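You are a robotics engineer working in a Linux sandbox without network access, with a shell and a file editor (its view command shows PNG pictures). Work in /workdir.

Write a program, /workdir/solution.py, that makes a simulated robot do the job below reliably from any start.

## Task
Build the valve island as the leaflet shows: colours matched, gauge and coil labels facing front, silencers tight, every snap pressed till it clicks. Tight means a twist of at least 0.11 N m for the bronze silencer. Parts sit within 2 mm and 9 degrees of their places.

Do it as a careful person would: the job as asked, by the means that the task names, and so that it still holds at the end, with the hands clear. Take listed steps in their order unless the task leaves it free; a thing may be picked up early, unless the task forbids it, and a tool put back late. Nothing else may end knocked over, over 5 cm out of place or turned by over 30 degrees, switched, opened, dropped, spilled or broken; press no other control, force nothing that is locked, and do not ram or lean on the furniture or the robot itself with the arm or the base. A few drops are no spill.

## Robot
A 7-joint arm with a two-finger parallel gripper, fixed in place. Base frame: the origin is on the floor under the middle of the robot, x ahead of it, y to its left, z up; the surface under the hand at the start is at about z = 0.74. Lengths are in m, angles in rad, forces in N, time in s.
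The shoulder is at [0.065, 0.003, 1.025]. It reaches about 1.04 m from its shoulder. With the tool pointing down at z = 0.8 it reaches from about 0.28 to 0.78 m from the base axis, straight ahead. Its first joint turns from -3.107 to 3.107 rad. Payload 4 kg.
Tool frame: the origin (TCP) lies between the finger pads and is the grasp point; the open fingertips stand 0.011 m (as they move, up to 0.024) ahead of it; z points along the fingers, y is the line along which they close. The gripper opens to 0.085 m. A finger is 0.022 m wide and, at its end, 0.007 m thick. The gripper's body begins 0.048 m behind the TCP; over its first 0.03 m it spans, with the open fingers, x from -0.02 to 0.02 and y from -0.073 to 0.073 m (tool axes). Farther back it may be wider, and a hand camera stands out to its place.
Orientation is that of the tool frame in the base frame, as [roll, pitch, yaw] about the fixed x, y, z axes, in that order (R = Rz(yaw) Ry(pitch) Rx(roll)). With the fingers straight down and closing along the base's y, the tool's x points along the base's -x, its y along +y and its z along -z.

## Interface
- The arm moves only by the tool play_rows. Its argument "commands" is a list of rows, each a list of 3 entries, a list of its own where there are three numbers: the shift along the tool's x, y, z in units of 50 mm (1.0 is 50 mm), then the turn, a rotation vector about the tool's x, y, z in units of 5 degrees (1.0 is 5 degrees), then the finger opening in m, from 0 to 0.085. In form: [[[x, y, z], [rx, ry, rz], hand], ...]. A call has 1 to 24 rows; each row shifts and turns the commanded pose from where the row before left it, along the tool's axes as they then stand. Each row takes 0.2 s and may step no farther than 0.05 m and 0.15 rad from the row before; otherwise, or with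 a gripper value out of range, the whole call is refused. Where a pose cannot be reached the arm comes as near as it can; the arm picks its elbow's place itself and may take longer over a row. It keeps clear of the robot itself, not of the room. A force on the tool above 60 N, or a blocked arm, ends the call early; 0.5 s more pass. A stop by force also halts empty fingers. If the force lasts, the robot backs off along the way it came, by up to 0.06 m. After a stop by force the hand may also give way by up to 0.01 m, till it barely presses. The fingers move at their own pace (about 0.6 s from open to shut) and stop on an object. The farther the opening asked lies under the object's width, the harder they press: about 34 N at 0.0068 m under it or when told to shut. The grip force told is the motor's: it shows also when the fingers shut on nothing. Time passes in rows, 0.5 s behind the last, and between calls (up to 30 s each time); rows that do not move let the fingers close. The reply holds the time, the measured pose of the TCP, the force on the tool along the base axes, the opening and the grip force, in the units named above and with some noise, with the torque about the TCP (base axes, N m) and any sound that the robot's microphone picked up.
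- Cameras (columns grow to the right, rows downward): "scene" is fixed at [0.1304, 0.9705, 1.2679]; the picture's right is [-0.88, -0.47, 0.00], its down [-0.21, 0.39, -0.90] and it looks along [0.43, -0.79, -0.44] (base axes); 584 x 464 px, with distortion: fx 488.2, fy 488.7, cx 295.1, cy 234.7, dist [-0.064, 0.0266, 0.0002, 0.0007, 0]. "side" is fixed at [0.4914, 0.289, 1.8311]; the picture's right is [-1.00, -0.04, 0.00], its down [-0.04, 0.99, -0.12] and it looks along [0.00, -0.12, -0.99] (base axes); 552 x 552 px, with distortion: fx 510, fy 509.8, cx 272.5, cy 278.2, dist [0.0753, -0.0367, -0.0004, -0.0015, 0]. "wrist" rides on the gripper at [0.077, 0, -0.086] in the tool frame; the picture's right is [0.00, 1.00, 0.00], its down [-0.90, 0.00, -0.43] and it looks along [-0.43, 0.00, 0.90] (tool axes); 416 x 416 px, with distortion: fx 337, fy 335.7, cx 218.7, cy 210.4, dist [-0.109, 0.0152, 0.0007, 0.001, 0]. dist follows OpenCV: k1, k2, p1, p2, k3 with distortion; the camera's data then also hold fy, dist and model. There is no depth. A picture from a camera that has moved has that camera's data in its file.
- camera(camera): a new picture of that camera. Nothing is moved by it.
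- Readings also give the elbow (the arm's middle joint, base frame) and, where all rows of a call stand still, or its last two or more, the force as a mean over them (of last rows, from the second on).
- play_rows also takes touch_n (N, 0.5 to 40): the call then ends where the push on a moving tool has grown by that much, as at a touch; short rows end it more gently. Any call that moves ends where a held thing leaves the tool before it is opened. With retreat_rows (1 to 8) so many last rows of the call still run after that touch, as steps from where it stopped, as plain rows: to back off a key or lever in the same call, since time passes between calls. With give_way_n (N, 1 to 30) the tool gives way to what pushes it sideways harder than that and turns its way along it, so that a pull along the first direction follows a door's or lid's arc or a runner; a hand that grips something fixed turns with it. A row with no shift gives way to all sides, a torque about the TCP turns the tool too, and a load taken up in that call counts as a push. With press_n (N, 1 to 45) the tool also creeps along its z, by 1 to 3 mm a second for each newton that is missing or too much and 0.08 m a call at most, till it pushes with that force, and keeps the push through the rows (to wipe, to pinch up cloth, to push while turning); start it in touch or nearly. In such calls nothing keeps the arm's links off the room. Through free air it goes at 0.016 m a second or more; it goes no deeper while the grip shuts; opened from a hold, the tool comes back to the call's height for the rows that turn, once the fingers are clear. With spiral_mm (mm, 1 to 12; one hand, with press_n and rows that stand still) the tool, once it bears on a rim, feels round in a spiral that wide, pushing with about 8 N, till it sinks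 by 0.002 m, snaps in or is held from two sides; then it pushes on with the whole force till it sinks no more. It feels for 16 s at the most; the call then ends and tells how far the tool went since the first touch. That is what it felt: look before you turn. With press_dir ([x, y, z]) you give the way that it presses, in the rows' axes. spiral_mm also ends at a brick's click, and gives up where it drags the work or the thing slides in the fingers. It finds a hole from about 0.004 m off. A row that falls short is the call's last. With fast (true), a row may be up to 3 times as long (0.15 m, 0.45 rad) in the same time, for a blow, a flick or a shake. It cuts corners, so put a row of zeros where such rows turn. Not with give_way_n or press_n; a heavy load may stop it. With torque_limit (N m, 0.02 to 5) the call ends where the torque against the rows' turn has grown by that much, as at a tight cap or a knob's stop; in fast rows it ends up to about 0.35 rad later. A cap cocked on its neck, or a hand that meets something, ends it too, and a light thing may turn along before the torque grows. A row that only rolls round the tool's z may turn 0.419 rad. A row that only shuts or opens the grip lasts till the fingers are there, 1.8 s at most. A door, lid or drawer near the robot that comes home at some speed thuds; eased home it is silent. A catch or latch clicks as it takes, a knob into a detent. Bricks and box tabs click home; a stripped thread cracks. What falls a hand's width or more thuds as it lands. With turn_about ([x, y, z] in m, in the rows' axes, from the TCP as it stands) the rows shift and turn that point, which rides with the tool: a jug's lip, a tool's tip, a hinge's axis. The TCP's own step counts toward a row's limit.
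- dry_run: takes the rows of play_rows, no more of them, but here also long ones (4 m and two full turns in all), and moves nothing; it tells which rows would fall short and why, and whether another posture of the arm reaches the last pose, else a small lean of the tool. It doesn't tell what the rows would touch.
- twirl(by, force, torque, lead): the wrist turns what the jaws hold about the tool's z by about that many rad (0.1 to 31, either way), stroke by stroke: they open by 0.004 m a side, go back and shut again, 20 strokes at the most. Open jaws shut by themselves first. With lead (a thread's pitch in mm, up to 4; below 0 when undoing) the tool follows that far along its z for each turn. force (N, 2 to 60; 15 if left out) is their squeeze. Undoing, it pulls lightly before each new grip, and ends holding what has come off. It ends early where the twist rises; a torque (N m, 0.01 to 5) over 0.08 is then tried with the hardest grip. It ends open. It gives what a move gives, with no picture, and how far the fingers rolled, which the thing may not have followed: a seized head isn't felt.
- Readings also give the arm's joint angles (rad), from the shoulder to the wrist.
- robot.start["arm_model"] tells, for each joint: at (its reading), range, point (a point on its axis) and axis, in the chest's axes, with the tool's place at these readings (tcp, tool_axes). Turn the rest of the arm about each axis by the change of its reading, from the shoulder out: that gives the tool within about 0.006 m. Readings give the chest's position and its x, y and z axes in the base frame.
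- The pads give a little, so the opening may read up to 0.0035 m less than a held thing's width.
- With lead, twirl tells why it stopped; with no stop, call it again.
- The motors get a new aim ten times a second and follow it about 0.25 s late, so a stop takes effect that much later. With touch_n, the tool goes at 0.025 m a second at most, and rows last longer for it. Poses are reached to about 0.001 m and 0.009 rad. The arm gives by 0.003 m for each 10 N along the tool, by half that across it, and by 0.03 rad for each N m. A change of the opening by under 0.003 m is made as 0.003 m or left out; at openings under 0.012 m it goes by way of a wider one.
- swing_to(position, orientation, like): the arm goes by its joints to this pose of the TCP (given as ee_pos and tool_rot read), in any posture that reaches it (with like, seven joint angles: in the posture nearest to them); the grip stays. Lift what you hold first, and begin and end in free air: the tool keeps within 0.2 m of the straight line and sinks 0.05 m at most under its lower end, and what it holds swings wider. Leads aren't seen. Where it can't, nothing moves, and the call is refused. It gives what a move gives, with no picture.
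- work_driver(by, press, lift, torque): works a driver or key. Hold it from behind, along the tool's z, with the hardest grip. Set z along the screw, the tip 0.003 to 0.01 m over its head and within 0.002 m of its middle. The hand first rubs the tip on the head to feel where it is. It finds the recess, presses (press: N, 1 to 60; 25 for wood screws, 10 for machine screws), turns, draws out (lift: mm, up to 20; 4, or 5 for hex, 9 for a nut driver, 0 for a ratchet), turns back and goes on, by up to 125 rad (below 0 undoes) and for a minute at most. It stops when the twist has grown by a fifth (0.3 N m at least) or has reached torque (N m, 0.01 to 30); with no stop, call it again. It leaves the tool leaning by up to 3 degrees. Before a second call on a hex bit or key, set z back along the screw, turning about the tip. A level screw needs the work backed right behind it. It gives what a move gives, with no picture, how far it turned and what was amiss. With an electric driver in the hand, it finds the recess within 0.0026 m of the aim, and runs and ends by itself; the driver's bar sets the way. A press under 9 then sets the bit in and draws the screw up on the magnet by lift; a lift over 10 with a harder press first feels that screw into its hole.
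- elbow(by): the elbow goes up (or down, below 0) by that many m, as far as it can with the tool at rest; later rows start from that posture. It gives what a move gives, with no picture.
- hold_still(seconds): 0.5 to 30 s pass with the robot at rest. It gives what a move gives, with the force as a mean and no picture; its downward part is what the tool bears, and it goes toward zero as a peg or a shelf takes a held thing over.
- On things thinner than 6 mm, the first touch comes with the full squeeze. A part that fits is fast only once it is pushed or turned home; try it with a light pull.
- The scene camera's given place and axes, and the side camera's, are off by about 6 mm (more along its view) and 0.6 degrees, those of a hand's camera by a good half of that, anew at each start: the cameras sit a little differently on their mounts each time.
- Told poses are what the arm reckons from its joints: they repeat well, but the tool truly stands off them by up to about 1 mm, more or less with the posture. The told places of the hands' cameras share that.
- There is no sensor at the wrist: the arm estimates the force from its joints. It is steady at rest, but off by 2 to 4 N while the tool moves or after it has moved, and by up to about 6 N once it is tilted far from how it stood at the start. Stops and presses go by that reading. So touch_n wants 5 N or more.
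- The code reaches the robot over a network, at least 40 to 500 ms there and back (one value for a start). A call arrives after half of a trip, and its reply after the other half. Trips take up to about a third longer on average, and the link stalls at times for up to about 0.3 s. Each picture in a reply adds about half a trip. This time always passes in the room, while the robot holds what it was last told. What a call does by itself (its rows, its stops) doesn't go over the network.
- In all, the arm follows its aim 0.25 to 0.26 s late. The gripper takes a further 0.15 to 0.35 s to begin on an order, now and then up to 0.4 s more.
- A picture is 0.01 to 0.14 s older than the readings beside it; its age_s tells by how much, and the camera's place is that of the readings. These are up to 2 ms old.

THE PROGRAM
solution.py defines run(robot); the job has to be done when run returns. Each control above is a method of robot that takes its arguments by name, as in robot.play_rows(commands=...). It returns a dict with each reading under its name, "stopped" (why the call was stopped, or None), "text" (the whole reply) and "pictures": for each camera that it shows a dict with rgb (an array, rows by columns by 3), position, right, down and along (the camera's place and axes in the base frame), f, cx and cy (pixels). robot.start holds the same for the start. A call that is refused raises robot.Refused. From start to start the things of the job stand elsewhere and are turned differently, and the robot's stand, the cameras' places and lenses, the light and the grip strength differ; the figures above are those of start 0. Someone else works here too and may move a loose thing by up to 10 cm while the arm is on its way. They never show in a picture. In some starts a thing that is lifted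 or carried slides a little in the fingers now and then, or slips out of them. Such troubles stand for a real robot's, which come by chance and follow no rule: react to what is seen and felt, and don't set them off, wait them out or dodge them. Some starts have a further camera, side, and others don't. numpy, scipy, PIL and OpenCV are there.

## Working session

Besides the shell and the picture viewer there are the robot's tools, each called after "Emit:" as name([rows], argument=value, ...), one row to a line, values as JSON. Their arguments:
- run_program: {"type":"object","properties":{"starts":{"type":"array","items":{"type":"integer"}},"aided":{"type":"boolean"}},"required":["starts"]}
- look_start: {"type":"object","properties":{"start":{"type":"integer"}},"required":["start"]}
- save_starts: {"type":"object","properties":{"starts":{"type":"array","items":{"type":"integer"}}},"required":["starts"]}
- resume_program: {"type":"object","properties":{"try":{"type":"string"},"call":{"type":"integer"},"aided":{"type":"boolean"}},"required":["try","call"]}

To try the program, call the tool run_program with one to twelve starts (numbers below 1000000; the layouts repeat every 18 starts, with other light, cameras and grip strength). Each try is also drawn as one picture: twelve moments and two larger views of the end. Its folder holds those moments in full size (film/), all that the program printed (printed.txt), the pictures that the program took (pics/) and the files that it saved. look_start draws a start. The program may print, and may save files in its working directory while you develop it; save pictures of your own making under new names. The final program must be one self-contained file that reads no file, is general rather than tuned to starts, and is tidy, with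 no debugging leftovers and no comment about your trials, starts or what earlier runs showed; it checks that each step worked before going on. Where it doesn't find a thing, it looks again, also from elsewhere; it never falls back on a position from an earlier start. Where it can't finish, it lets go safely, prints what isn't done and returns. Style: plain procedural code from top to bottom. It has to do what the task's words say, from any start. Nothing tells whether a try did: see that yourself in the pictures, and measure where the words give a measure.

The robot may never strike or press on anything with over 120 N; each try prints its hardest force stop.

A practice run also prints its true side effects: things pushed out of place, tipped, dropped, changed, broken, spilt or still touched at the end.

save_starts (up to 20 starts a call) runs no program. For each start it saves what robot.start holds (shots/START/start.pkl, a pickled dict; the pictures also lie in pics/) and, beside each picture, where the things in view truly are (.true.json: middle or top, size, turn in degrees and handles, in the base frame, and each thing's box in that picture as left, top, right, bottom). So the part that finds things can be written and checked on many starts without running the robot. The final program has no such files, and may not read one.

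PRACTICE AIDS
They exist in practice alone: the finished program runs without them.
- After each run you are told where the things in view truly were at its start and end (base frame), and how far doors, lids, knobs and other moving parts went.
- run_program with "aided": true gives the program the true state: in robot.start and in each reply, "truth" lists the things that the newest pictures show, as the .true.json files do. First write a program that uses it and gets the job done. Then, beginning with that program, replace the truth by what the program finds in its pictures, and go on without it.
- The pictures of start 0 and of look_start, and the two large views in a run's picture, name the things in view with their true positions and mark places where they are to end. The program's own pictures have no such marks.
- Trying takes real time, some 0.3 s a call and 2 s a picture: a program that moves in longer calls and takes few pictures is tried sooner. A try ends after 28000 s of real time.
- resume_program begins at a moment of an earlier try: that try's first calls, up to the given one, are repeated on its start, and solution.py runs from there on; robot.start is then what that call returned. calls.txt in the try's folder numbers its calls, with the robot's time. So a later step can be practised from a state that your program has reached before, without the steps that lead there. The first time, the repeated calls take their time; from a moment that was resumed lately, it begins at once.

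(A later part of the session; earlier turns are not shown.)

```bash
cd /workdir && cat src/c_kit.py src/d_vision.py
```

```text
# ---------------------------------------------------------------- the kit

STATIONS = {"red": -92, "yellow": -46, "green": 0, "black": 46, "blue": 92}
COLOURS = ["red", "yellow", "green", "blue"]
RAIL_TOP = 30
EXHAUST_PORTS = [(-146, 24), (-146, -22)]
FITTING_PORT, GAUGE_PORT = (146, -24), (146, 22)
POST_Y, DECK, POST_TOP, COIL_HEIGHT = -14, 24, 59, 28
HOLDER_TOP, HOLDER_HOLES = 24, (-30, 30)
FILM = 0.05


def rail_shape():
    top = RAIL_TOP
    solids = [box(-124, 124, -46, 46, 0, top, "alloy")]
    for side in (-1, 1):
        solids += [box(124 * side, 168 * side, -46, 46, 0, top, "grey"),
                   box(168 * side, 188 * side, -46, 46, 0, 8, "grey")]
        solids += [cylinder(178 * side, y, 5.9, 8, 13, "black", sides=12) for y in (-32, 32)]
    solids += [cylinder(x, y, 6.6, top, top + FILM, "hole", sides=12) for x, y in EXHAUST_PORTS]
    solids += [cylinder(x, y, 4.3, top, top + FILM, "hole", sides=12) for x, y in (FITTING_PORT, GAUGE_PORT)]
    for colour, x in STATIONS.items():
        gasket = [(12.8, 12), (10, 14.8), (-10, 14.8), (-12.8, 12), (-12.8, -12), (-10, -14.8), (10, -14.8), (12.8, -12)]
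        solids += [prism(np.add(gasket, (x, 0)), top, top + FILM, "gasket"),
                   box(x - 14.9, x + 14.9, -44.1, -34.7, top, top + FILM, colour),
                   prism([(x - 16.8, 7.5), (x + 16.8, 7.5), (x + 16.8, 25), (x - 16.8, 25)], -46, -46 - FILM, colour, 1),
                   cylinder(x, -22, 3, top, top + 7, "steel", sides=8),
                   cylinder(x, 22, 4.1, top, top + 6, "steel", sides=8)]
    return shape(solids, 5 * MM)


def valve_shape(colour):
    return shape([box(-13.9, 13.9, -31.9, 31.9, 0, 8.5, "black"), box(-13.9, 13.9, -31.9, 31.9, 8.5, DECK, colour),
                  box(-13.9, 13.9, 0, 31.9, DECK, 35.5, colour),
                  cylinder(0, 8.5, 6, 35.5, 38, "white", sides=12), cylinder(0, 23.5, 6, 35.5, 38, "white", sides=12),
                  cylinder(0, POST_Y, 4, DECK, POST_TOP - 2, "steel", sides=12),
                  cylinder(0, POST_Y, 4, POST_TOP - 2, POST_TOP, "steel", sides=12, taper=0.7),
                  prism([(-11.5, 12), (11.5, 12), (11.5, 20), (-11.5, 20)], -31.9, -31.9 - FILM, "white", 1)], 3 * MM)


def plate_shape():
    return shape([box(-14, 14, -31.9, 31.9, 0, 17, "black"), box(-12.2, 12.2, -6.2, 6.2, 17, 17 + FILM, "white")], 3 * MM)


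def coil_shape():
    return shape([box(-12, 12, -12.9, 12.9, 0, COIL_HEIGHT, "black"), box(-9, 9, -22.8, -12.9, 5, 23, "grey"),
                  cylinder(0, 0, 4.9, COIL_HEIGHT, COIL_HEIGHT + FILM, "hole", sides=12),
                  cylinder(0, 0, 4.9, 0, -FILM, "hole", sides=12)])


def cap_shape(colour):
    return shape([cylinder(0, 0, 8.45, 0, 12.2, colour), cylinder(0, 0, 4.2, 0, -FILM, "hole", sides=12)], 2 * MM)


def silencer_shape():
    return shape([cylinder(0, 0, 6.3, -8, 0, "brass", sides=12), cylinder(0, 0, 10.5, 0, 7, "brass"),
                  cylinder(0, 0, 10, 7, 39, "bronze"), cylinder(0, 0, 10, 39, 40.5, "bronze", taper=0.85)])


def gauge_shape():
    return shape([cylinder(0, 0, 4, -17, 0, "brass", sides=12), box(-7, 7, -7, 7, 0, 12, "brass"),
                  cylinder(0, 31, 19.8, -11.8, 11.8, "black", axis=1, sides=28),
                  cylinder(0, 31, 18, -11.8, -11.8 - FILM, "dial", axis=1, sides=24)], 3 * MM)


def fitting_shape():
    return shape([cylinder(0, 0, 3.8, -17, 0, "white", sides=12), cylinder(0, 0, 9.2, 0, 24, "white"),
                  cylinder(0, 0, 8.5, 24, 27.5, "blue")])


def holder_shape():
    holes = [cylinder(x, 0, 4.6, HOLDER_TOP, HOLDER_TOP + FILM, "hole", sides=12) for x in HOLDER_HOLES]
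    return shape([box(-55, 55, -20, 20, 0, HOLDER_TOP, "white")] + holes, 5 * MM)


def leaflet_shape():
    strip = np.array([(0, 3), (14.85, 28.7), (18.35, 25.7), (3.5, 0)])
    return shape([prism(strip + (14.85 * k, 25.7 * k), -210, 210, "white", axis=0) for k in range(10)], 20 * MM)


# ---------------------------------------------------------------- the hand

FULL_OPENING = 0.085
HAND_SHAPES = {}


def tip_reach(opening):
    """How far the fingertips stand ahead of the TCP; they swing on links of 57.5 mm."""
    return np.sqrt(0.0575 ** 2 - (opening / 2 - 0.0055) ** 2) - 0.033


def hand_shape(opening):
    """Fingers, linkage, body and camera in the tool frame."""
    key = round(opening / MM * 2)
    if key not in HAND_SHAPES:
        gap, tip = key / 4, tip_reach(key / 2 * MM) / MM
        knee_y, knee_z = np.interp(gap, [0, 14, 42.5], [60, 66, 74]), np.interp(gap, [0, 14, 42.5], [-62, -70, -86])
        solids = [box(-20, 20, -25, 25, -100, -48, "black"), box(-20, 20, -42, 42, -100, -66, "black"),
                  box(-54, -30, -21, 21, -128, -82, "black"), cylinder(0, 0, 40, -150, -100, "black", sides=10),
                  cylinder(0, 0, 47, -290, -150, "black", sides=10), box(30, 80, -46, 46, -185, -150, "black"),
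                  prism([(63, -93), (87, -80), (100, -103), (76, -116)], -15, 15, "black", axis=1)]
        for side in (-1, 1):
            for half, outline in [(11, [(gap, tip), (gap + 7.3, tip), (gap + 7.3, tip - 38), (gap, tip - 38)]),
                                  (8, [(gap + 7.3, tip - 6), (gap + 13, tip - 7), (gap + 14.5, tip - 38), (gap + 7.3, tip - 38)]),
                                  (14, [(gap + 14, tip - 37), (gap + 28, tip - 44), (knee_y + 1, knee_z), (knee_y - 14, knee_z - 6)]),
                                  (18, [(gap + 2, tip - 42), (gap + 8, tip - 36), (gap + 16, tip - 42), (20, -78), (7, -72)])]:
                solids.append(prism(np.multiply(outline, (side, 1)), -half, half, "black", axis=0))
        s = shape(solids, 7 * MM)
        s["points"] = np.vstack([s["skin"], s["edge"], s["corners"]])
        s["points"] = s["points"][(s["points"][:, 2] > -0.13) | (np.arange(len(s["points"])) % 4 == 0)]
        HAND_SHAPES[key] = s
    return HAND_SHAPES[key]


# ---------------------------------------------------------------- pictures

def make_view(picture):
    """A picture with its lens and the camera's told pose."""
    told = np.eye(4)
    told[:3, :3] = Rotation.from_matrix(np.array([picture[k] for k in ("right", "down", "along")]).T).as_matrix()
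    told[:3, 3] = picture["position"]
    lens = np.array([[picture["f"], 0, picture["cx"]], [0, picture.get("fy", picture["f"]), picture["cy"]], [0, 0, 1]])
    rgb = cv2.GaussianBlur(np.asarray(picture["rgb"], np.float32), (0, 0), 0.7)
    return {"rgb": rgb, "colour": rgb / np.median(rgb[::4, ::4], (0, 1)), "lens": lens, "told": told, "pose": told,
            "dist": np.array(picture.get("dist", [0] * 5), float), "hand": []}


def project(view, points, camera=None):
    """The pixels of points of the base frame."""
    camera = view["pose"] if camera is None else camera
    local = (points - camera[:3, 3]) @ camera[:3, :3]
    depth = np.maximum(local[..., 2], 1e-3)
    x, y = np.clip(local[..., 0] / depth, -1.3, 1.3), np.clip(local[..., 1] / depth, -1.3, 1.3)
    k1, k2, p1, p2, k3 = view["dist"]
    r2 = np.minimum(x * x + y * y, 1.3)
    radial = 1 + r2 * (k1 + r2 * (k2 + r2 * k3))
    u = x * radial + 2 * p1 * x * y + p2 * (r2 + 2 * x * x)
    v = y * radial + p1 * (r2 + 2 * y * y) + 2 * p2 * x * y
    lens = view["lens"]
    return np.stack([lens[0, 0] * u + lens[0, 2], lens[1, 1] * v + lens[1, 2]], -1)


def rays_of(view, pixels):
    flat = cv2.undistortPointsIter(np.array(pixels, float).reshape(-1, 1, 2), view["lens"], view["dist"], None, None,
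                                   (cv2.TERM_CRITERIA_COUNT, 12, 0)).reshape(-1, 2)
    return unit(np.c_[flat, np.ones(len(flat))]) @ view["pose"][:3, :3].T


def on_level(view, pixels, height):
    """Where the rays of pixels meet a level plane."""
    rays, eye = rays_of(view, pixels), view["pose"][:3, 3]
    return eye + rays * ((height - eye[2]) / np.minimum(rays[:, 2], -0.05))[:, None]


def inside_picture(view, pixels, margin):
    rows, columns = view["rgb"].shape[:2]
    return np.all((pixels > margin) & (pixels < np.array([columns, rows]) - 1 - margin), -1)


def sample(image, pixels):
    """The image at pixels given as an array of n x m x 2."""
    return cv2.remap(image, pixels.astype(np.float32), None, cv2.INTER_LINEAR, borderMode=cv2.BORDER_REPLICATE)


def shaded(paint, normal):
    """The colour, relative to the bench top, that a face of this paint and normal should have."""
    up = np.clip(normal[..., 2:], 0, 1)
    return PAINT_SIDE[paint] + up * (PAINT_TOP[paint] - PAINT_SIDE[paint])


def edge_marks(view, thing, others, reach):
    """Finds the thing's edges in the picture, within reach pixels of where its pose puts them."""
    s, a, eye = thing["shape"], thing["pose"], view["pose"][:3, 3]
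    towards = carry_points(inverse(a), eye) - s["edge"]
    left, right = np.sum(towards * s["edge_left"], 1) > 0, np.sum(towards * s["edge_right"], 1) > 0
    points = carry_points(a, s["edge"])
    pixels = project(view, points)
    index = np.flatnonzero(np.where(s["edge_smooth"], left != right, left | right) & inside_picture(view, pixels, 4))
    if len(index) == 0:
        return None
    points, pixels = points[index], pixels[index]
    along = (project(view, points + 0.1 * MM * s["edge_along"][index] @ a[:3, :3].T) - pixels) / (0.1 * MM)
    across = unit(along)[:, ::-1] * [-1, 1]
    rays = np.vstack([unit(points - eye), rays_of(view, pixels - across), rays_of(view, pixels + across)])
    depth, paint, normal = cast([thing] + others + view["hand"], eye, rays)
    colour = shaded(paint, normal).reshape(3, -1, 3)
    step = colour[2] - colour[1]
    contrast = np.linalg.norm(step, axis=1)
    keep = (depth[:len(index)] > np.linalg.norm(points - eye, axis=1) - 0.3 * MM) & (contrast > 0.12)
    for shift in (-2.5, 2.5):
        keep &= cast(view["hand"], eye, rays_of(view, pixels + shift * across))[0] > np.linalg.norm(points - eye, axis=1)
    if not keep.any():
        return None
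    length = (np.linalg.norm(along, axis=1) * s["edge_length"][index])[keep]
    index, pixels, across, step, contrast = index[keep], pixels[keep], across[keep], step[keep], contrast[keep]
    offsets = np.arange(-reach - 1.5, reach + 1.6, 0.5)
    line = pixels[:, None] + offsets[None, :, None] * across[:, None]
    aside = (across[:, ::-1] * [1, -1] * np.minimum(length / 3, 1.5)[:, None])[:, None]
    profile = sum(sample(view["colour"], line + k * aside) for k in (-1, 0, 1)) / 3
    profile = np.einsum("nmc,nc->nm", profile, step / contrast[:, None])
    slope, offsets = (profile[:, 4:] - profile[:, :-4]) / 2, offsets[2:-2]
    inner = slope[:, 1:-1]
    peak = (inner >= slope[:, :-2]) & (inner > slope[:, 2:]) & (inner > np.maximum(0.015, 0.05 * contrast)[:, None])
    merit = np.sqrt(np.clip(inner / (0.25 * contrast[:, None]), 0, 1)) * np.exp(-0.5 * (offsets[1:-1] / reach) ** 2)
    best = (merit * peak).argmax(1) + 1
    rows = np.arange(len(best))
    found = peak[rows, best - 1]
    before, here, after = slope[rows, best - 1], slope[rows, best], slope[rows, best + 1]
    offset = offsets[best] + 0.25 * (before - after) / np.minimum(before - 2 * here + after, -1e-6)
    offset = np.where(found, offset, 0)
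    share = np.minimum(length, 6) / 6
    return {"view": view, "index": index, "points": s["edge"][index], "across": across, "offset": offset,
            "goal": np.sum(pixels * across, 1) + offset, "found": found, "share": share * np.minimum(contrast / 0.5, 1),
            "weight": found * share * np.clip(here / 0.08, 0, 1) ** 2}


def mark_errors(marks, a, camera=None):
    """How many pixels the edges of a thing at pose a lie beside their marks."""
    return np.sum(project(marks["view"], carry_points(a, marks["points"]), camera) * marks["across"], 1) - marks["goal"]


def settle(errors, weight, spread, start, tolerance):
    """Robust least squares: parameters that are drawn to 0 with their spread and make the errors small."""
    x = start.copy()
    probes = np.eye(len(x)) * 1e-5
    base = errors(x)
    slopes = np.stack([(errors(x + p) - base) / 1e-5 for p in probes], 1)
    change = np.zeros(len(x))
    for width in (3 * tolerance, 2 * tolerance, tolerance, tolerance, tolerance):
        miss = base + slopes @ change
        w = weight / (1 + (miss / width) ** 2) ** 2 / 0.7 ** 2
        change = -np.linalg.solve(slopes.T @ (slopes * w[:, None]) + np.diag(spread ** -2.0),
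                                  slopes.T @ (w * base) + x / spread ** 2)
    return x + change


def refine(thing, views, others, spread, frame=None, reaches=(6, 4, 2.5, 1.5)):
    """Moves the thing until its edges lie on those of the pictures; returns the share of edges that do.

    spread tells how far it may shift along and turn about the axes of frame."""
    first = thing["pose"]
    frame = placed(np.eye(4) if frame is None else frame, carry_points(first, thing["shape"]["middle"]))
    within = inverse(frame) @ first
    x, agreement = np.zeros(6), 0.0
    for reach in reaches:
        marks = [m for m in (edge_marks(v, thing, others, reach) for v in views) if m]
        if not marks:
            return 0.0

        def errors(y):
            return np.concatenate([mark_errors(m, frame @ pose(y[:3], y[3:]) @ within) for m in marks])

        weight, share, found = (np.concatenate([m[k] for m in marks]) for k in ("weight", "share", "found"))
        x = settle(errors, weight, np.array(spread), x, max(0.8, reach / 3))
        thing["pose"] = frame @ pose(x[:3], x[3:]) @ within
        agreement = np.sum(share * (found & (np.abs(errors(x)) < 1.0))) / np.sum(share)
    return agreement
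```

```bash
cd /workdir && cat src/e_arm.py src/f_world.py
```

```text
# ---------------------------------------------------------------- the arm

STATE = {}
CAMERA_ON_TOOL = pose([0.077, 0, -0.087], [0, -0.4445, 0]) @ pose(turn=[0, 0, 90 * DEG])


class Trouble(Exception):
    """A step did not work; it may be tried again."""


def take_reading(reply):
    """Notes what the robot tells, and raises Trouble if the fingers have lost their part."""
    STATE["tool"] = pose(reply["ee_pos"], Rotation.from_euler("xyz", reply["tool_rot"]).as_rotvec())
    STATE["width"] = reply["width"]
    STATE["clicks"] += any(sound in str(reply.get("heard")) for sound in ("snap", "click"))
    dev_reading(reply)  #DEV
    held = STATE["held"]
    if held and reply["width"] < held["width"] - 6.5 * MM:
        held.update(last=STATE["tool"][:3, 3], fallen=True)
        STATE["held"] = None
        raise Trouble("it slipped out of the fingers")
    return reply


def measure_arm(start):
    """Takes the shoulder's place and the lengths of the arm's parts from the robot's own data."""
    model = start["arm_model"]
    points = np.array(model["point"])
    chest = np.array(start["chest position"])
    STATE["shoulder"] = chest + np.array(start["chest axes"]).T @ np.array([*points[0, :2], points[1, 2]])
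    STATE["lengths"] = [np.linalg.norm(a - b) for a, b in
                        [(points[1], points[3]), (points[3], points[5]), (points[5], np.array(model["tcp"]))]]


def tool_pose(position, heading, lean=0.0):
    """Fingers down with the camera's side towards heading; lean swings the fingertips to that side."""
    return pose(position, [0, 0, heading]) @ pose(turn=[0, -lean, 0]) @ pose(turn=[np.pi, 0, 0])


def heading_of(tool):
    return np.arctan2(tool[0, 1], -tool[1, 1])


def bearing_of(point):
    return np.arctan2(*(point[:2] - STATE["shoulder"][:2])[::-1])


def posture_for(tool):
    """The joint angles with the elbow straight up, or None if the wrist is out of reach."""
    upper, fore, hand = STATE["lengths"]
    wrist = tool[:3, 3] - hand * tool[:3, 2] - STATE["shoulder"]
    span = np.linalg.norm(wrist)
    if not 0.27 < span < upper + fore - 0.012:
        return None
    bearing = np.arctan2(wrist[1], wrist[0])
    elbow = np.arccos((span ** 2 - upper ** 2 - fore ** 2) / (2 * upper * fore))
    shoulder = np.arccos(wrist[2] / span) - np.arctan2(fore * np.sin(elbow), upper + fore * np.cos(elbow))
    forearm = pose(turn=[0, 0, bearing]) @ pose(turn=[0, shoulder + elbow, 0])
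    local = forearm[:3, :3].T @ tool[:3, :3]
    roll = np.arctan2(local[1, 2], local[0, 2])
    roll = wrapped(2 * roll) / 2
    local = pose(turn=[0, 0, -roll])[:3, :3] @ local
    bend = np.arctan2(local[0, 2], local[2, 2])
    return np.array([bearing, shoulder, 0, elbow, roll, bend, np.arctan2(-local[1, 0], -local[1, 1])])


def in_reach(tool):
    joints = posture_for(tool)
    return (joints is not None and 0.2 < joints[5] < 1.95 and abs(joints[6]) < 2.85
            and abs(wrapped(heading_of(tool) - bearing_of(tool[:3, 3]))) < 2.85)


def rows_through(poses, opening, step=0.045, turn=0.14):
    """The rows that take the tool in straight lines from where it is through the poses."""
    rows, here = [], STATE["tool"]
    for goal in poses:
        shift, rotation = goal[:3, 3] - here[:3, 3], turn_of(inverse(here) @ goal)
        n = max(1, int(np.ceil(max(np.linalg.norm(shift) / step, np.linalg.norm(rotation) / turn))))
        for k in range(n):
            axes = (here @ pose(turn=rotation * k / n))[:3, :3]
            rows.append([(shift @ axes / n / 0.05).tolist(), (rotation / n / (5 * DEG)).tolist(), opening])
        here = goal
    return rows


def still_rows(count):
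    return [[[0, 0, 0], [0, 0, 0], STATE["opening"]]] * count


def play(rows, **options):
    """Plays the rows, 24 to a call, until one of the calls is stopped."""
    for k in range(0, len(rows), 24):
        reply = take_reading(STATE["robot"].play_rows(commands=rows[k:k + 24], **options))
        if reply["stopped"]:
            break
    return reply


def move(*poses, step=0.045, turn=0.14, **options):
    return play(rows_through(poses, STATE["opening"], step, turn), **options)


def move_exactly(goal):
    """The joints stick a little, so the last of the way is made up in small corrections."""
    for _ in range(4):
        if np.linalg.norm((STATE["tool"] - goal)[:2, 3]) > 0.3 * MM:
            play(rows_through([goal], STATE["opening"], 0.015) + still_rows(1))


def lower_to(goal, force=8, step=5 * MM):
    """Goes down to the goal unless something is touched before; returns how far above it the tool ends."""
    move(goal, step=step, touch_n=force)
    return STATE["tool"][2, 3] - goal[2, 3]


def press_down(force, rows=6, **options):
    return play(still_rows(rows), press_n=force, press_dir=(-UP @ STATE["tool"][:3, :3]).tolist(), **options)


def set_fingers(opening):
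    STATE["opening"] = float(np.clip(opening, 0, FULL_OPENING))
    return play(still_rows(3))


def swing_to(goal):
    """Goes through free air to a pose, in the posture that the plans assume."""
    angles = Rotation.from_matrix(goal[:3, :3]).as_euler("xyz")
    like = posture_for(goal) * [1, 1, 1, 1, -1, 1, -1]
    take_reading(STATE["robot"].swing_to(position=goal[:3, 3].tolist(), orientation=angles.tolist(), like=like.tolist()))


def tool_for_view(target, heading, lean, distance):
    """The tool's pose from which the camera looks straight at the target."""
    tool = tool_pose([0, 0, 0], heading, lean)
    return placed(tool, target - carry_points(tool @ STATE["camera"], [0, 0, distance]))


# ---------------------------------------------------------------- what lies where

DOWN, TOP, LEFT, RIGHT, FRONT, BACK = (0, 0, -1), (0, 0, 1), (-1, 0, 0), (1, 0, 0), (0, -1, 0), (0, 1, 0)

# rests: the sides on which a thing may lie; usual: how many of them are tried unless it has fallen.
# stand: the height of its lowest point over the bench when it stands upright in a holder.
# grips: the axis along which the fingers close, the width there, the points to hold and how far the tips pass them.
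# entry: the height over its seat at which a part first meets the island; sits: where it stays before it is pushed.
# push: the force that takes it home; crown: where the fingertips can press on it.
KINDS = {
    "valve": {"rests": [DOWN, LEFT, RIGHT, BACK, FRONT, (0, -0.92, 0.39), (0, 0.47, 0.88)], "usual": 3, "round": False,
              "grips": [(0, 28, [(0, 8, 19), (0, 16, 24), (0, 0, 17), (0, -14, 16)], 9), (1, 64, [(0, 0, 14)], 9),
                        (2, 38, [(0, 16, 19)], 9)],
              "entry": 8.5, "sits": 1.5, "push": 28, "crown": (0, 8, 38)},
    "plate": {"rests": [DOWN, TOP, LEFT, RIGHT], "usual": 1, "round": False,
              "grips": [(0, 28, [(0, 0, 10), (0, 12, 10), (0, -12, 10)], 7), (1, 64, [(0, 0, 9.5)], 6),
                        (2, 17, [(0, 0, 8.5)], 9)],
              "entry": 8.5, "sits": 1.5, "push": 28, "crown": (0, 0, 17)},
    "coil": {"rests": [DOWN, TOP, LEFT, RIGHT, BACK, FRONT], "usual": 1, "round": False,
             "grips": [(0, 24, [(0, 0, 16), (0, 0, 22)], 9), (1, 36, [(0, -5, 14), (0, -5, 21)], 6), (2, 28, [(0, 0, 14)], 9)],
             "entry": 35, "sits": 0, "push": 8},
    "cap": {"rests": [DOWN, TOP, FRONT], "usual": 1, "round": True,
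            "grips": [(0, 17, [(0, 0, 8)], 6)],
            "entry": 7.5, "sits": 1.5, "push": 18, "crown": (0, 0, 13)},
    "silencer": {"rests": [DOWN, FRONT, TOP], "usual": 1, "stand": 16, "round": True,
                 "grips": [(0, 20, [(0, 0, 29), (0, 0, 23)], 9)],
                 "entry": 8, "sits": 5.3, "push": 6},
    "gauge": {"rests": [DOWN, BACK, FRONT, (0.94, 0, -0.33), (-0.94, 0, -0.33)], "usual": 1, "stand": 7, "round": False,
              "grips": [(1, 24, [(0, 0, 31)], 9), (0, 40, [(0, 0, 31)], 9)],
              "entry": 17, "sits": 1, "push": 26, "crown": (0, 0, 51)},
    "fitting": {"rests": [FRONT, TOP], "usual": 1, "round": True,
                "grips": [(0, 18.5, [(0, 0, 12)], 9)],
                "entry": 17, "sits": 1, "push": 24, "crown": (0, 0, 27.5)},
    "holder": {"rests": [DOWN], "usual": 1, "round": False},
}


def list_things():
    """Everything of the job, large things first; none has a pose until it is seen."""
    listed = [("rail", "rail", "alloy", rail_shape()), ("leaflet", "leaflet", "white", leaflet_shape())]
    listed += [(f"{c} valve", "valve", c, valve_shape(c)) for c in COLOURS]
    listed += [(f"holder {k}", "holder", "white", holder_shape()) for k in (1, 2)]
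    listed += [(f"silencer {k}", "silencer", "bronze", silencer_shape()) for k in (1, 2)]
    listed += [("gauge", "gauge", "black", gauge_shape()), ("blanking plate", "plate", "black", plate_shape())]
    listed += [(f"coil {k}", "coil", "black", coil_shape()) for k in (1, 2, 3, 4)]
    listed += [("fitting", "fitting", "white", fitting_shape())]
    listed += [(f"{c} cap", "cap", c, cap_shape(c)) for c in COLOURS]
    return {name: {"name": name, "kind": kind, "paint": paint, "shape": s, "pose": None, "sure": False,
                   "fixed": kind not in KINDS, "fallen": False, "last": None, "seen_in": None, "misses": []} for name, kind, paint, s in listed}


def known(*but):
    """The things whose place is sure, but for the given ones."""
    return [t for t in STATE["things"].values() if t["sure"] and all(t["name"] != b["name"] for b in but)]


def middle_of(thing):
    return carry_points(thing["pose"], thing["shape"]["middle"])


def on_rail(x, y, z):
    return STATE["things"]["rail"]["pose"] @ pose(np.array([x, y, z]) * MM)


def resting(s, side, heading, place):
    """The pose of a shape that lies on one side, with its middle over the place."""
    tip = Rotation.align_vectors([DOWN], [side])[0].as_rotvec()
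    a = pose(turn=[0, 0, heading]) @ pose(turn=tip)
    offset = carry_points(a, s["middle"])
    offset[2] = carry_points(a, s["corners"])[:, 2].min()
    return placed(a, place - offset)


def on_work_area(points):
    """Whether points lie on the part of the bench where the kit can be."""
    local = carry_points(inverse(on_rail(0, 0, 0)), points)
    return ((np.abs(local[..., 0]) < 0.64) & (local[..., 1] < 0.33) & (points[..., 0] > 0.235)
            & (np.linalg.norm(points[..., :2] - STATE["shoulder"][:2], axis=-1) < 0.98))


GRID = 4


def grid_rays(view):
    rows, columns = view["rgb"].shape[:2]
    pixels = np.stack(np.meshgrid(np.arange(0, columns, GRID), np.arange(0, rows, GRID)), -1) + (GRID - 1) / 2
    return pixels, rays_of(view, pixels)


def cover_of(view, things):
    """The pixels that the things cover, with a margin."""
    pixels, rays = grid_rays(view)
    hit = np.isfinite(cast(things, view["pose"][:3, 3], rays)[0]).reshape(pixels.shape[:2]).astype(np.uint8)
    hit = cv2.resize(hit, view["rgb"].shape[1::-1], interpolation=cv2.INTER_NEAREST)
    return cv2.dilate(hit, np.ones((7, 7), np.uint8)) > 0


def weigh_colours(view):
    """Rates each pixel from -1 to 1 for each paint, as a face that looks sideways and as one that looks up."""
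    pixels, _ = grid_rays(view)
    size = view["rgb"].shape[1::-1]
    view["area"] = np.ones(size[::-1], bool)
    if STATE["things"]["rail"]["sure"]:
        area = on_work_area(on_level(view, pixels, STATE["bench"])).reshape(pixels.shape[:2])
        view["area"] = cv2.resize(area.astype(np.uint8), size, interpolation=cv2.INTER_NEAREST) > 0
    bare = view["area"] & ~cover_of(view, view["hand"] + known())
    if bare.mean() < 0.03:
        bare[:] = True
    colour = view["rgb"] / np.median(view["rgb"][bare], 0)
    view["colour"] = colour.astype(np.float32)
    tint = (colour - colour.mean(2, keepdims=True)) / (colour.sum(2, keepdims=True) + 0.3)
    strength = np.linalg.norm(tint, axis=2)
    level = np.log(colour.mean(2) + 0.02).astype(np.float32)
    shade = np.zeros_like(level)
    for band in (0.35, 0.2):
        bench = (bare & (strength < 0.05) & (np.abs(level - shade) < band)).astype(np.float32)
        total, share = (cv2.resize(cv2.GaussianBlur(m[::GRID, ::GRID], (0, 0), 7), size) for m in (bench * level, bench))
        shade = total / (share + 0.01)
    level = level - shade
    coloured = np.clip((strength - 0.07) / 0.03, 0, 1)
    gains = np.zeros((len(PAINTS), 2, *level.shape), np.float32)
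    for k, faces in enumerate(zip(PAINT_SIDE, PAINT_TOP)):
        for up, paint in enumerate(faces):
            own = (paint - paint.mean()) / (paint.sum() + 0.3)
            if np.linalg.norm(own) > 0.1:
                along = tint @ unit(own)
                gains[k, up] = np.clip(np.minimum((along - 0.075) / 0.04, (along / (strength + 1e-6) - 0.88) / 0.05), -1, 1)
            else:
                expected = np.log(paint.mean())
                beyond = np.sign(expected) * level - min(abs(expected) / 3, 0.35)
                gains[k, up] = np.clip(beyond / 0.12, -1, 1) * min(1, abs(expected) / 0.7) * (1 - coloured) - coloured
    view["gains"] = gains


def take_view():
    """A picture of the hand camera, taken at rest."""
    take_reading(STATE["robot"].hold_still(seconds=0.5))
    reply = STATE["robot"].camera(camera="wrist")
    DEV["cam"] = reply  #DEV
    picture = reply["pictures"]["wrist"]
    view = make_view(picture)
    view["tool"] = STATE["tool"]
    view["pose"] = view["tool"] @ STATE["camera"]
    view["hand"] = [{"shape": hand_shape(STATE["width"]), "pose": view["tool"]}]
    dev_keep(picture, view)  #DEV
    weigh_colours(view)
    return view


def visible_skin(thing, view, others, most=400):
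    """Points of the thing's skin that the camera sees: their places, areas and ratings, and the share seen."""
    s, a, eye = thing["shape"], thing["pose"], view["pose"][:3, 3]
    points, normals = carry_points(a, s["skin"]), s["skin_normal"] @ a[:3, :3].T
    facing = np.sum(unit(eye - points) * normals, 1)
    index = np.flatnonzero(facing > 0.1)
    stride = 1 + len(index) // most
    index = index[::stride]
    rays, distance = unit(points[index] - eye), np.linalg.norm(points[index] - eye, axis=1)
    own = cast([thing], eye, rays)[0] > distance - 0.03 * MM
    index, rays, distance = index[own], rays[own], distance[own]
    area = s["skin_area"][index] * facing[index] * stride
    seen = inside_picture(view, project(view, points[index]), 2) & (cast(others, eye, rays)[0] > distance - 1 * MM)
    index = index[seen]
    return points[index], area[seen], (s["skin_paint"][index], (normals[index, 2] > 0.5).astype(int)), area[seen].sum() / max(area.sum(), 1e-12)


def gains_at(view, gains, face, points):
    pixels = project(view, points)
    inside = inside_picture(view, pixels, 0)
    column, row = np.where(inside[..., None], pixels + 0.5, 0).astype(int).T
    return gains[face[0], face[1], row.T, column.T] * inside


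def in_sight(thing, view):
    return inside_picture(view, project(view, middle_of(thing)), -0.5 * thing["shape"]["radius"] * view["lens"][0, 0]
                          / np.linalg.norm(middle_of(thing) - view["pose"][:3, 3]))


def colour_match(thing, views, others):
    """How well the pictures have the thing's colours, from -1 to 1, and the largest share of it that one shows."""
    gain, total, best = 0.0, 1e-9, 0.0
    for view in views:
        points, area, face, share = visible_skin(thing, view, view["hand"] + others)
        level = np.abs(np.log(np.where(face[1][:, None], PAINT_TOP[face[0]], PAINT_SIDE[face[0]]))).max(1)
        gain += np.sum(area * gains_at(view, view["gains"], face, points))
        total += np.sum(area * np.minimum(level / 0.7, 1))
        best = max(best, share)
    return gain / total, best


FLAT = [6 * MM, 6 * MM, 0.02 * MM, 1e-4, 1e-4, 0.15]
FREE = [5 * MM, 5 * MM, 5 * MM, 0.2, 0.2, 0.2]


def neighbours(thing, reach=0.12):
    centre = middle_of(thing)
    return [t for t in known(thing) if np.linalg.norm(middle_of(t) - centre) < t["shape"]["radius"] + reach]


def assess(thing, at, views, spread=FLAT):
    """Fits the thing to the pictures from a first pose, and rates the fit by edges and colours."""
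    trial = dict(thing, pose=at)
    others = neighbours(trial)
    views = [v for v in views if in_sight(trial, v)]
    if len(views) > 3:
        views = sorted(views, key=lambda v: -visible_skin(trial, v, v["hand"] + others, 60)[3] ** 2
                       / np.linalg.norm(v["pose"][:3, 3] - at[:3, 3]))[:3]
    trial["edges"] = refine(trial, views, others, spread, reaches=(5, 3, 1.5))
    trial["colours"], trial["seen"] = colour_match(trial, views, others)
    trial["merit"] = trial["edges"] + trial["colours"]
    return trial


def is_convincing(trial):
    return trial["seen"] > 0.45 and trial["edges"] > 0.5 and trial["colours"] > 0.3 and trial["merit"] > 1.1


def guesses_at(thing, view, gains, pixel, sides, level):
    """The most likely poses of a thing that lies on a level and shows at a pixel."""
    s, kind = thing["shape"], KINDS[thing["kind"]]
    steps = np.linspace(-1, 1, 11) * np.clip(0.6 * s["radius"], 8 * MM, 25 * MM)
    shifts = np.array([(x, y, 0) for x in steps for y in steps])
    guesses = []
    for side in sides:
        height = carry_points(resting(s, side, 0, np.zeros(3)), s["middle"])[2]
        stand = kind.get("stand", 0) * MM * (side == DOWN)
        place = on_level(view, [pixel], level + stand + 1.3 * height)[0] - 1.3 * height * UP
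        headings = [0] if kind["round"] and side in (DOWN, TOP) else np.arange(24) * 15 * DEG
        scored = []
        for heading in headings:
            a = resting(s, side, heading, place)
            points, area, face, _ = visible_skin({"shape": s, "pose": a}, view, [], 200)
            score = gains_at(view, gains, face, points + shifts[:, None]) @ area
            scored.append((score.max(), pose(shifts[score.argmax()]) @ a))
        guesses += [g for k, g in enumerate(scored) if g[0] >= max(scored[k - 1][0], scored[(k + 1) % len(scored)][0])]
    guesses.sort(key=lambda g: -g[0])
    return [a for score, a in guesses[:5] if score > max(0, 0.6 * guesses[0][0])]


def blobs_of(view, paint, free, level):
    """Patches of a paint among the free pixels: their area in square metres, their middle pixel and their place."""
    gain = view["gains"][PAINT_INDEX[paint]]
    patch = ((gain[1] > 0.3) & free).astype(np.uint8)
    count, _, stats, centres = cv2.connectedComponentsWithStats(cv2.morphologyEx(patch, cv2.MORPH_OPEN, np.ones((3, 3))))
    if count < 2:
        return []
    places = on_level(view, centres[1:], level)
    areas = stats[1:, 4] * (np.linalg.norm(places - view["pose"][:3, 3], axis=1) / view["lens"][0, 0]) ** 2
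    return [b for b in zip(areas, centres[1:], places) if b[0] > 40 * MM ** 2]


def find_rail(views):
    """The rail is known by its red and its blue label, four stations apart."""
    rail, level = STATE["things"]["rail"], STATE["bench"] + RAIL_TOP * MM
    red, blue = ([b[2] for v in views for b in blobs_of(v, c, ~cover_of(v, v["hand"]), level) if b[0] < 900 * MM ** 2]
                 for c in ("red", "blue"))
    best = (0.3, None)
    for a, b in [(a, b) for a in red for b in blue if abs(np.linalg.norm(a - b) - 0.184) < 0.012]:
        guess = pose((a + b) / 2, [0, 0, np.arctan2(*(b - a)[1::-1])]) @ pose([0, 40 * MM, -RAIL_TOP * MM])
        best = max(best, (colour_match(dict(rail, pose=guess), views, [])[0], guess), key=lambda g: g[0])
    rail["pose"], rail["sure"] = best[1], best[1] is not None
    if rail["sure"]:
        refine(rail, [v for v in views if in_sight(rail, v)], [], FLAT, reaches=(8, 5, 3))


def calibrate(views):
    """Finds the camera's true place on the tool and the rail's pose from several views of the rail."""
    rail, marks = STATE["things"]["rail"], []
    for view in views:
        trial = dict(rail)
        if refine(trial, [view], [], [8 * MM] * 3 + [0.015] * 3, reaches=(12, 8, 5, 3, 2)) > 0.5:
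            marks.append(edge_marks(view, trial, [], 1.5))
    if len(marks) < 4:
        raise Trouble("the rail was not seen clearly")
    first = rail["pose"]

    def unpack(x):
        return CAMERA_ON_TOOL @ pose(x[:3], x[3:6]), pose(x[6:9]) @ first @ pose(turn=[0, 0, x[9]])

    def errors(x):
        camera, a = unpack(x)
        return np.concatenate([mark_errors(m, pose(x[10 + 3 * k:13 + 3 * k]) @ a, m["view"]["tool"] @ camera)
                               for k, m in enumerate(marks)])

    spread = np.array([4 * MM] * 3 + [0.008] * 3 + [20 * MM] * 3 + [0.1] + [0.03 * MM] * 3 * len(marks))
    x = np.zeros(len(spread))
    for tolerance in (10, 3, 1, 1):
        x = settle(errors, np.concatenate([m["weight"] for m in marks]), spread, x, tolerance)
    STATE["camera"], rail["pose"] = unpack(x)
    STATE["bench"] = rail["pose"][2, 3]
    log("cal", len(marks), x[:6], rail["pose"][:3, 3], turn_of(rail["pose"]) / DEG, np.median(np.abs(errors(x))))  #DEV


def find_leaflet(views):
    """The leaflet stands behind the rail: a white strip with bare bench before it and at its ends."""
    leaflet = STATE["things"]["leaflet"]
    strip = np.arange(-205, 206, 10)
    white = [(x, 0.57 * z - 1, z) for x in strip for z in (6, 12)] + [(x, 0.57 * z, z) for x in (-204, 204) for z in range(20, 90, 6)]
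    bare = [(x, y, 0) for x in strip for y in (-6, -14)] + [(x, 0.57 * z, z) for x in (-222, 222) for z in range(20, 90, 6)]
    points, sign = np.array(white + bare) * MM, np.array([1] * len(white) + [-1] * len(bare))
    shifts = np.array([(x, y, 0) for x in np.arange(-350, 351, 14) for y in np.arange(130, 381, 7)]) * MM
    maps = [(v, v["gains"] * ~cover_of(v, v["hand"] + known())) for v in views]
    best = (-np.inf, None)
    for heading in np.arange(-24, 25, 2) * DEG:
        spread = carry_points(on_rail(0, 0, 0), carry_points(pose(turn=[0, 0, heading]), points) + shifts[:, None])
        score = sum(gains_at(v, gains, (PAINT_INDEX["white"], 1), spread) @ sign for v, gains in maps)
        best = max(best, (score.max(), on_rail(0, 0, 0) @ pose(shifts[score.argmax()], [0, 0, heading])), key=lambda g: g[0])
    leaflet["pose"], leaflet["sure"] = best[1], True
    refine(leaflet, views, known(leaflet), FLAT, reaches=(8, 5, 3))


def claim_patches(views, wanted, paint):
    """Gives the patches of a paint that no known thing explains to the wanted things that fit them."""
    tried = []
    for view in views:
        view["free"] = view["area"] & ~cover_of(view, view["hand"] + known())
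    while any(t["paint"] == paint for t in wanted):
        blobs = [(k, *b) for k, v in enumerate(views) for b in blobs_of(v, paint, v["free"], STATE["bench"] + 15 * MM)]
        blobs = [b for b in blobs if sum(np.linalg.norm(b[3] - p) < 12 * MM for _, p in tried) < 2
                 and all(k != b[0] or np.linalg.norm(b[3] - p) > 5 * MM for k, p in tried)]
        if not blobs or len(tried) > 30:
            return
        k, area, pixel, place = max(blobs, key=lambda b: b[1])
        tried.append((k, place))
        near = [t for t in wanted if t["paint"] == paint and t["shape"]["radius"] ** 2 > area / 5
                and (not t["sure"] or np.linalg.norm(middle_of(t) - place) < 0.14)]
        near = {t["kind"]: t for t in sorted(near, key=lambda t: (not t["sure"], t["fallen"]))}
        gains, trials = views[k]["gains"] * views[k]["free"], []
        for thing in near.values():
            kind = KINDS[thing["kind"]]
            sides = kind["rests"] if thing["fallen"] else kind["rests"][:kind["usual"]]
            trials += [assess(thing, a, views) for a in guesses_at(thing, views[k], gains, pixel, sides, STATE["bench"])]
        trials = [t for t in trials if is_convincing(t)]
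        if trials:
            best = max(trials, key=lambda t: t["merit"] + 10 * t["shape"]["radius"])
            thing = STATE["things"][best["name"]]
            dev_accept(thing, best)  #DEV
            thing.update(pose=best["pose"], sure=True, seen_in=views)
            wanted[:] = [t for t in wanted if t is not thing]
            for view in views:
                view["free"] &= ~cover_of(view, [thing])


def update_world(views):
    """Confirms the loose things that the pictures should show, and looks for those that are missing or may have moved."""
    wanted = []
    for thing in [t for t in STATE["things"].values() if not t["fixed"]]:
        if thing["pose"] is not None and any(in_sight(thing, v) for v in views):
            trial = assess(thing, thing["pose"], views)
            if is_convincing(trial):
                thing.update(pose=trial["pose"] if trial["seen"] > 0.7 else thing["pose"], sure=True, seen_in=views)
                continue
            if trial["seen"] > 0.6:
                dev_lost(thing, trial)  #DEV
                thing["sure"] = False
        wanted.append(thing)
    for paint in ["bronze"] + COLOURS + ["black", "white"]:
        claim_patches(views, wanted, paint)


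def read_label(plate, view):
    """Turns the blanking plate's pose round if its label reads upside down."""
    letters = np.zeros((200, 600), np.uint8)
    cv2.putText(letters, "SPARE", (10, 150), cv2.FONT_HERSHEY_SIMPLEX, 4, 255, 14)
    left, top, width, height = cv2.boundingRect(letters)
    word = cv2.resize(letters[top:top + height, left:left + width].astype(np.float32), (160, 37), interpolation=cv2.INTER_AREA)
    word = cv2.Sobel(cv2.GaussianBlur(np.pad(word, 4), (0, 0), 3), cv2.CV_32F, 1, 0)
    x, y = np.meshgrid(np.arange(-94, 95) / 8, np.arange(34, -35, -1) / 8)
    label, poses, scores = np.stack([x, y, np.full_like(x, 17)], -1) * MM, [], []
    for turn in (0, np.pi):
        poses.append(plate["pose"] @ pose(turn=[0, 0, turn]))
        ink = -sample(view["rgb"], project(view, carry_points(poses[-1], label))).mean(2)
        scores.append(cv2.matchTemplate(cv2.Sobel(ink, cv2.CV_32F, 1, 0), word, cv2.TM_CCOEFF_NORMED).max())
    log("  label", scores)  #DEV
    if plate["pose"][2, 2] > -0.5:
        plate["pose"] = poses[np.argmax(scores)]
```

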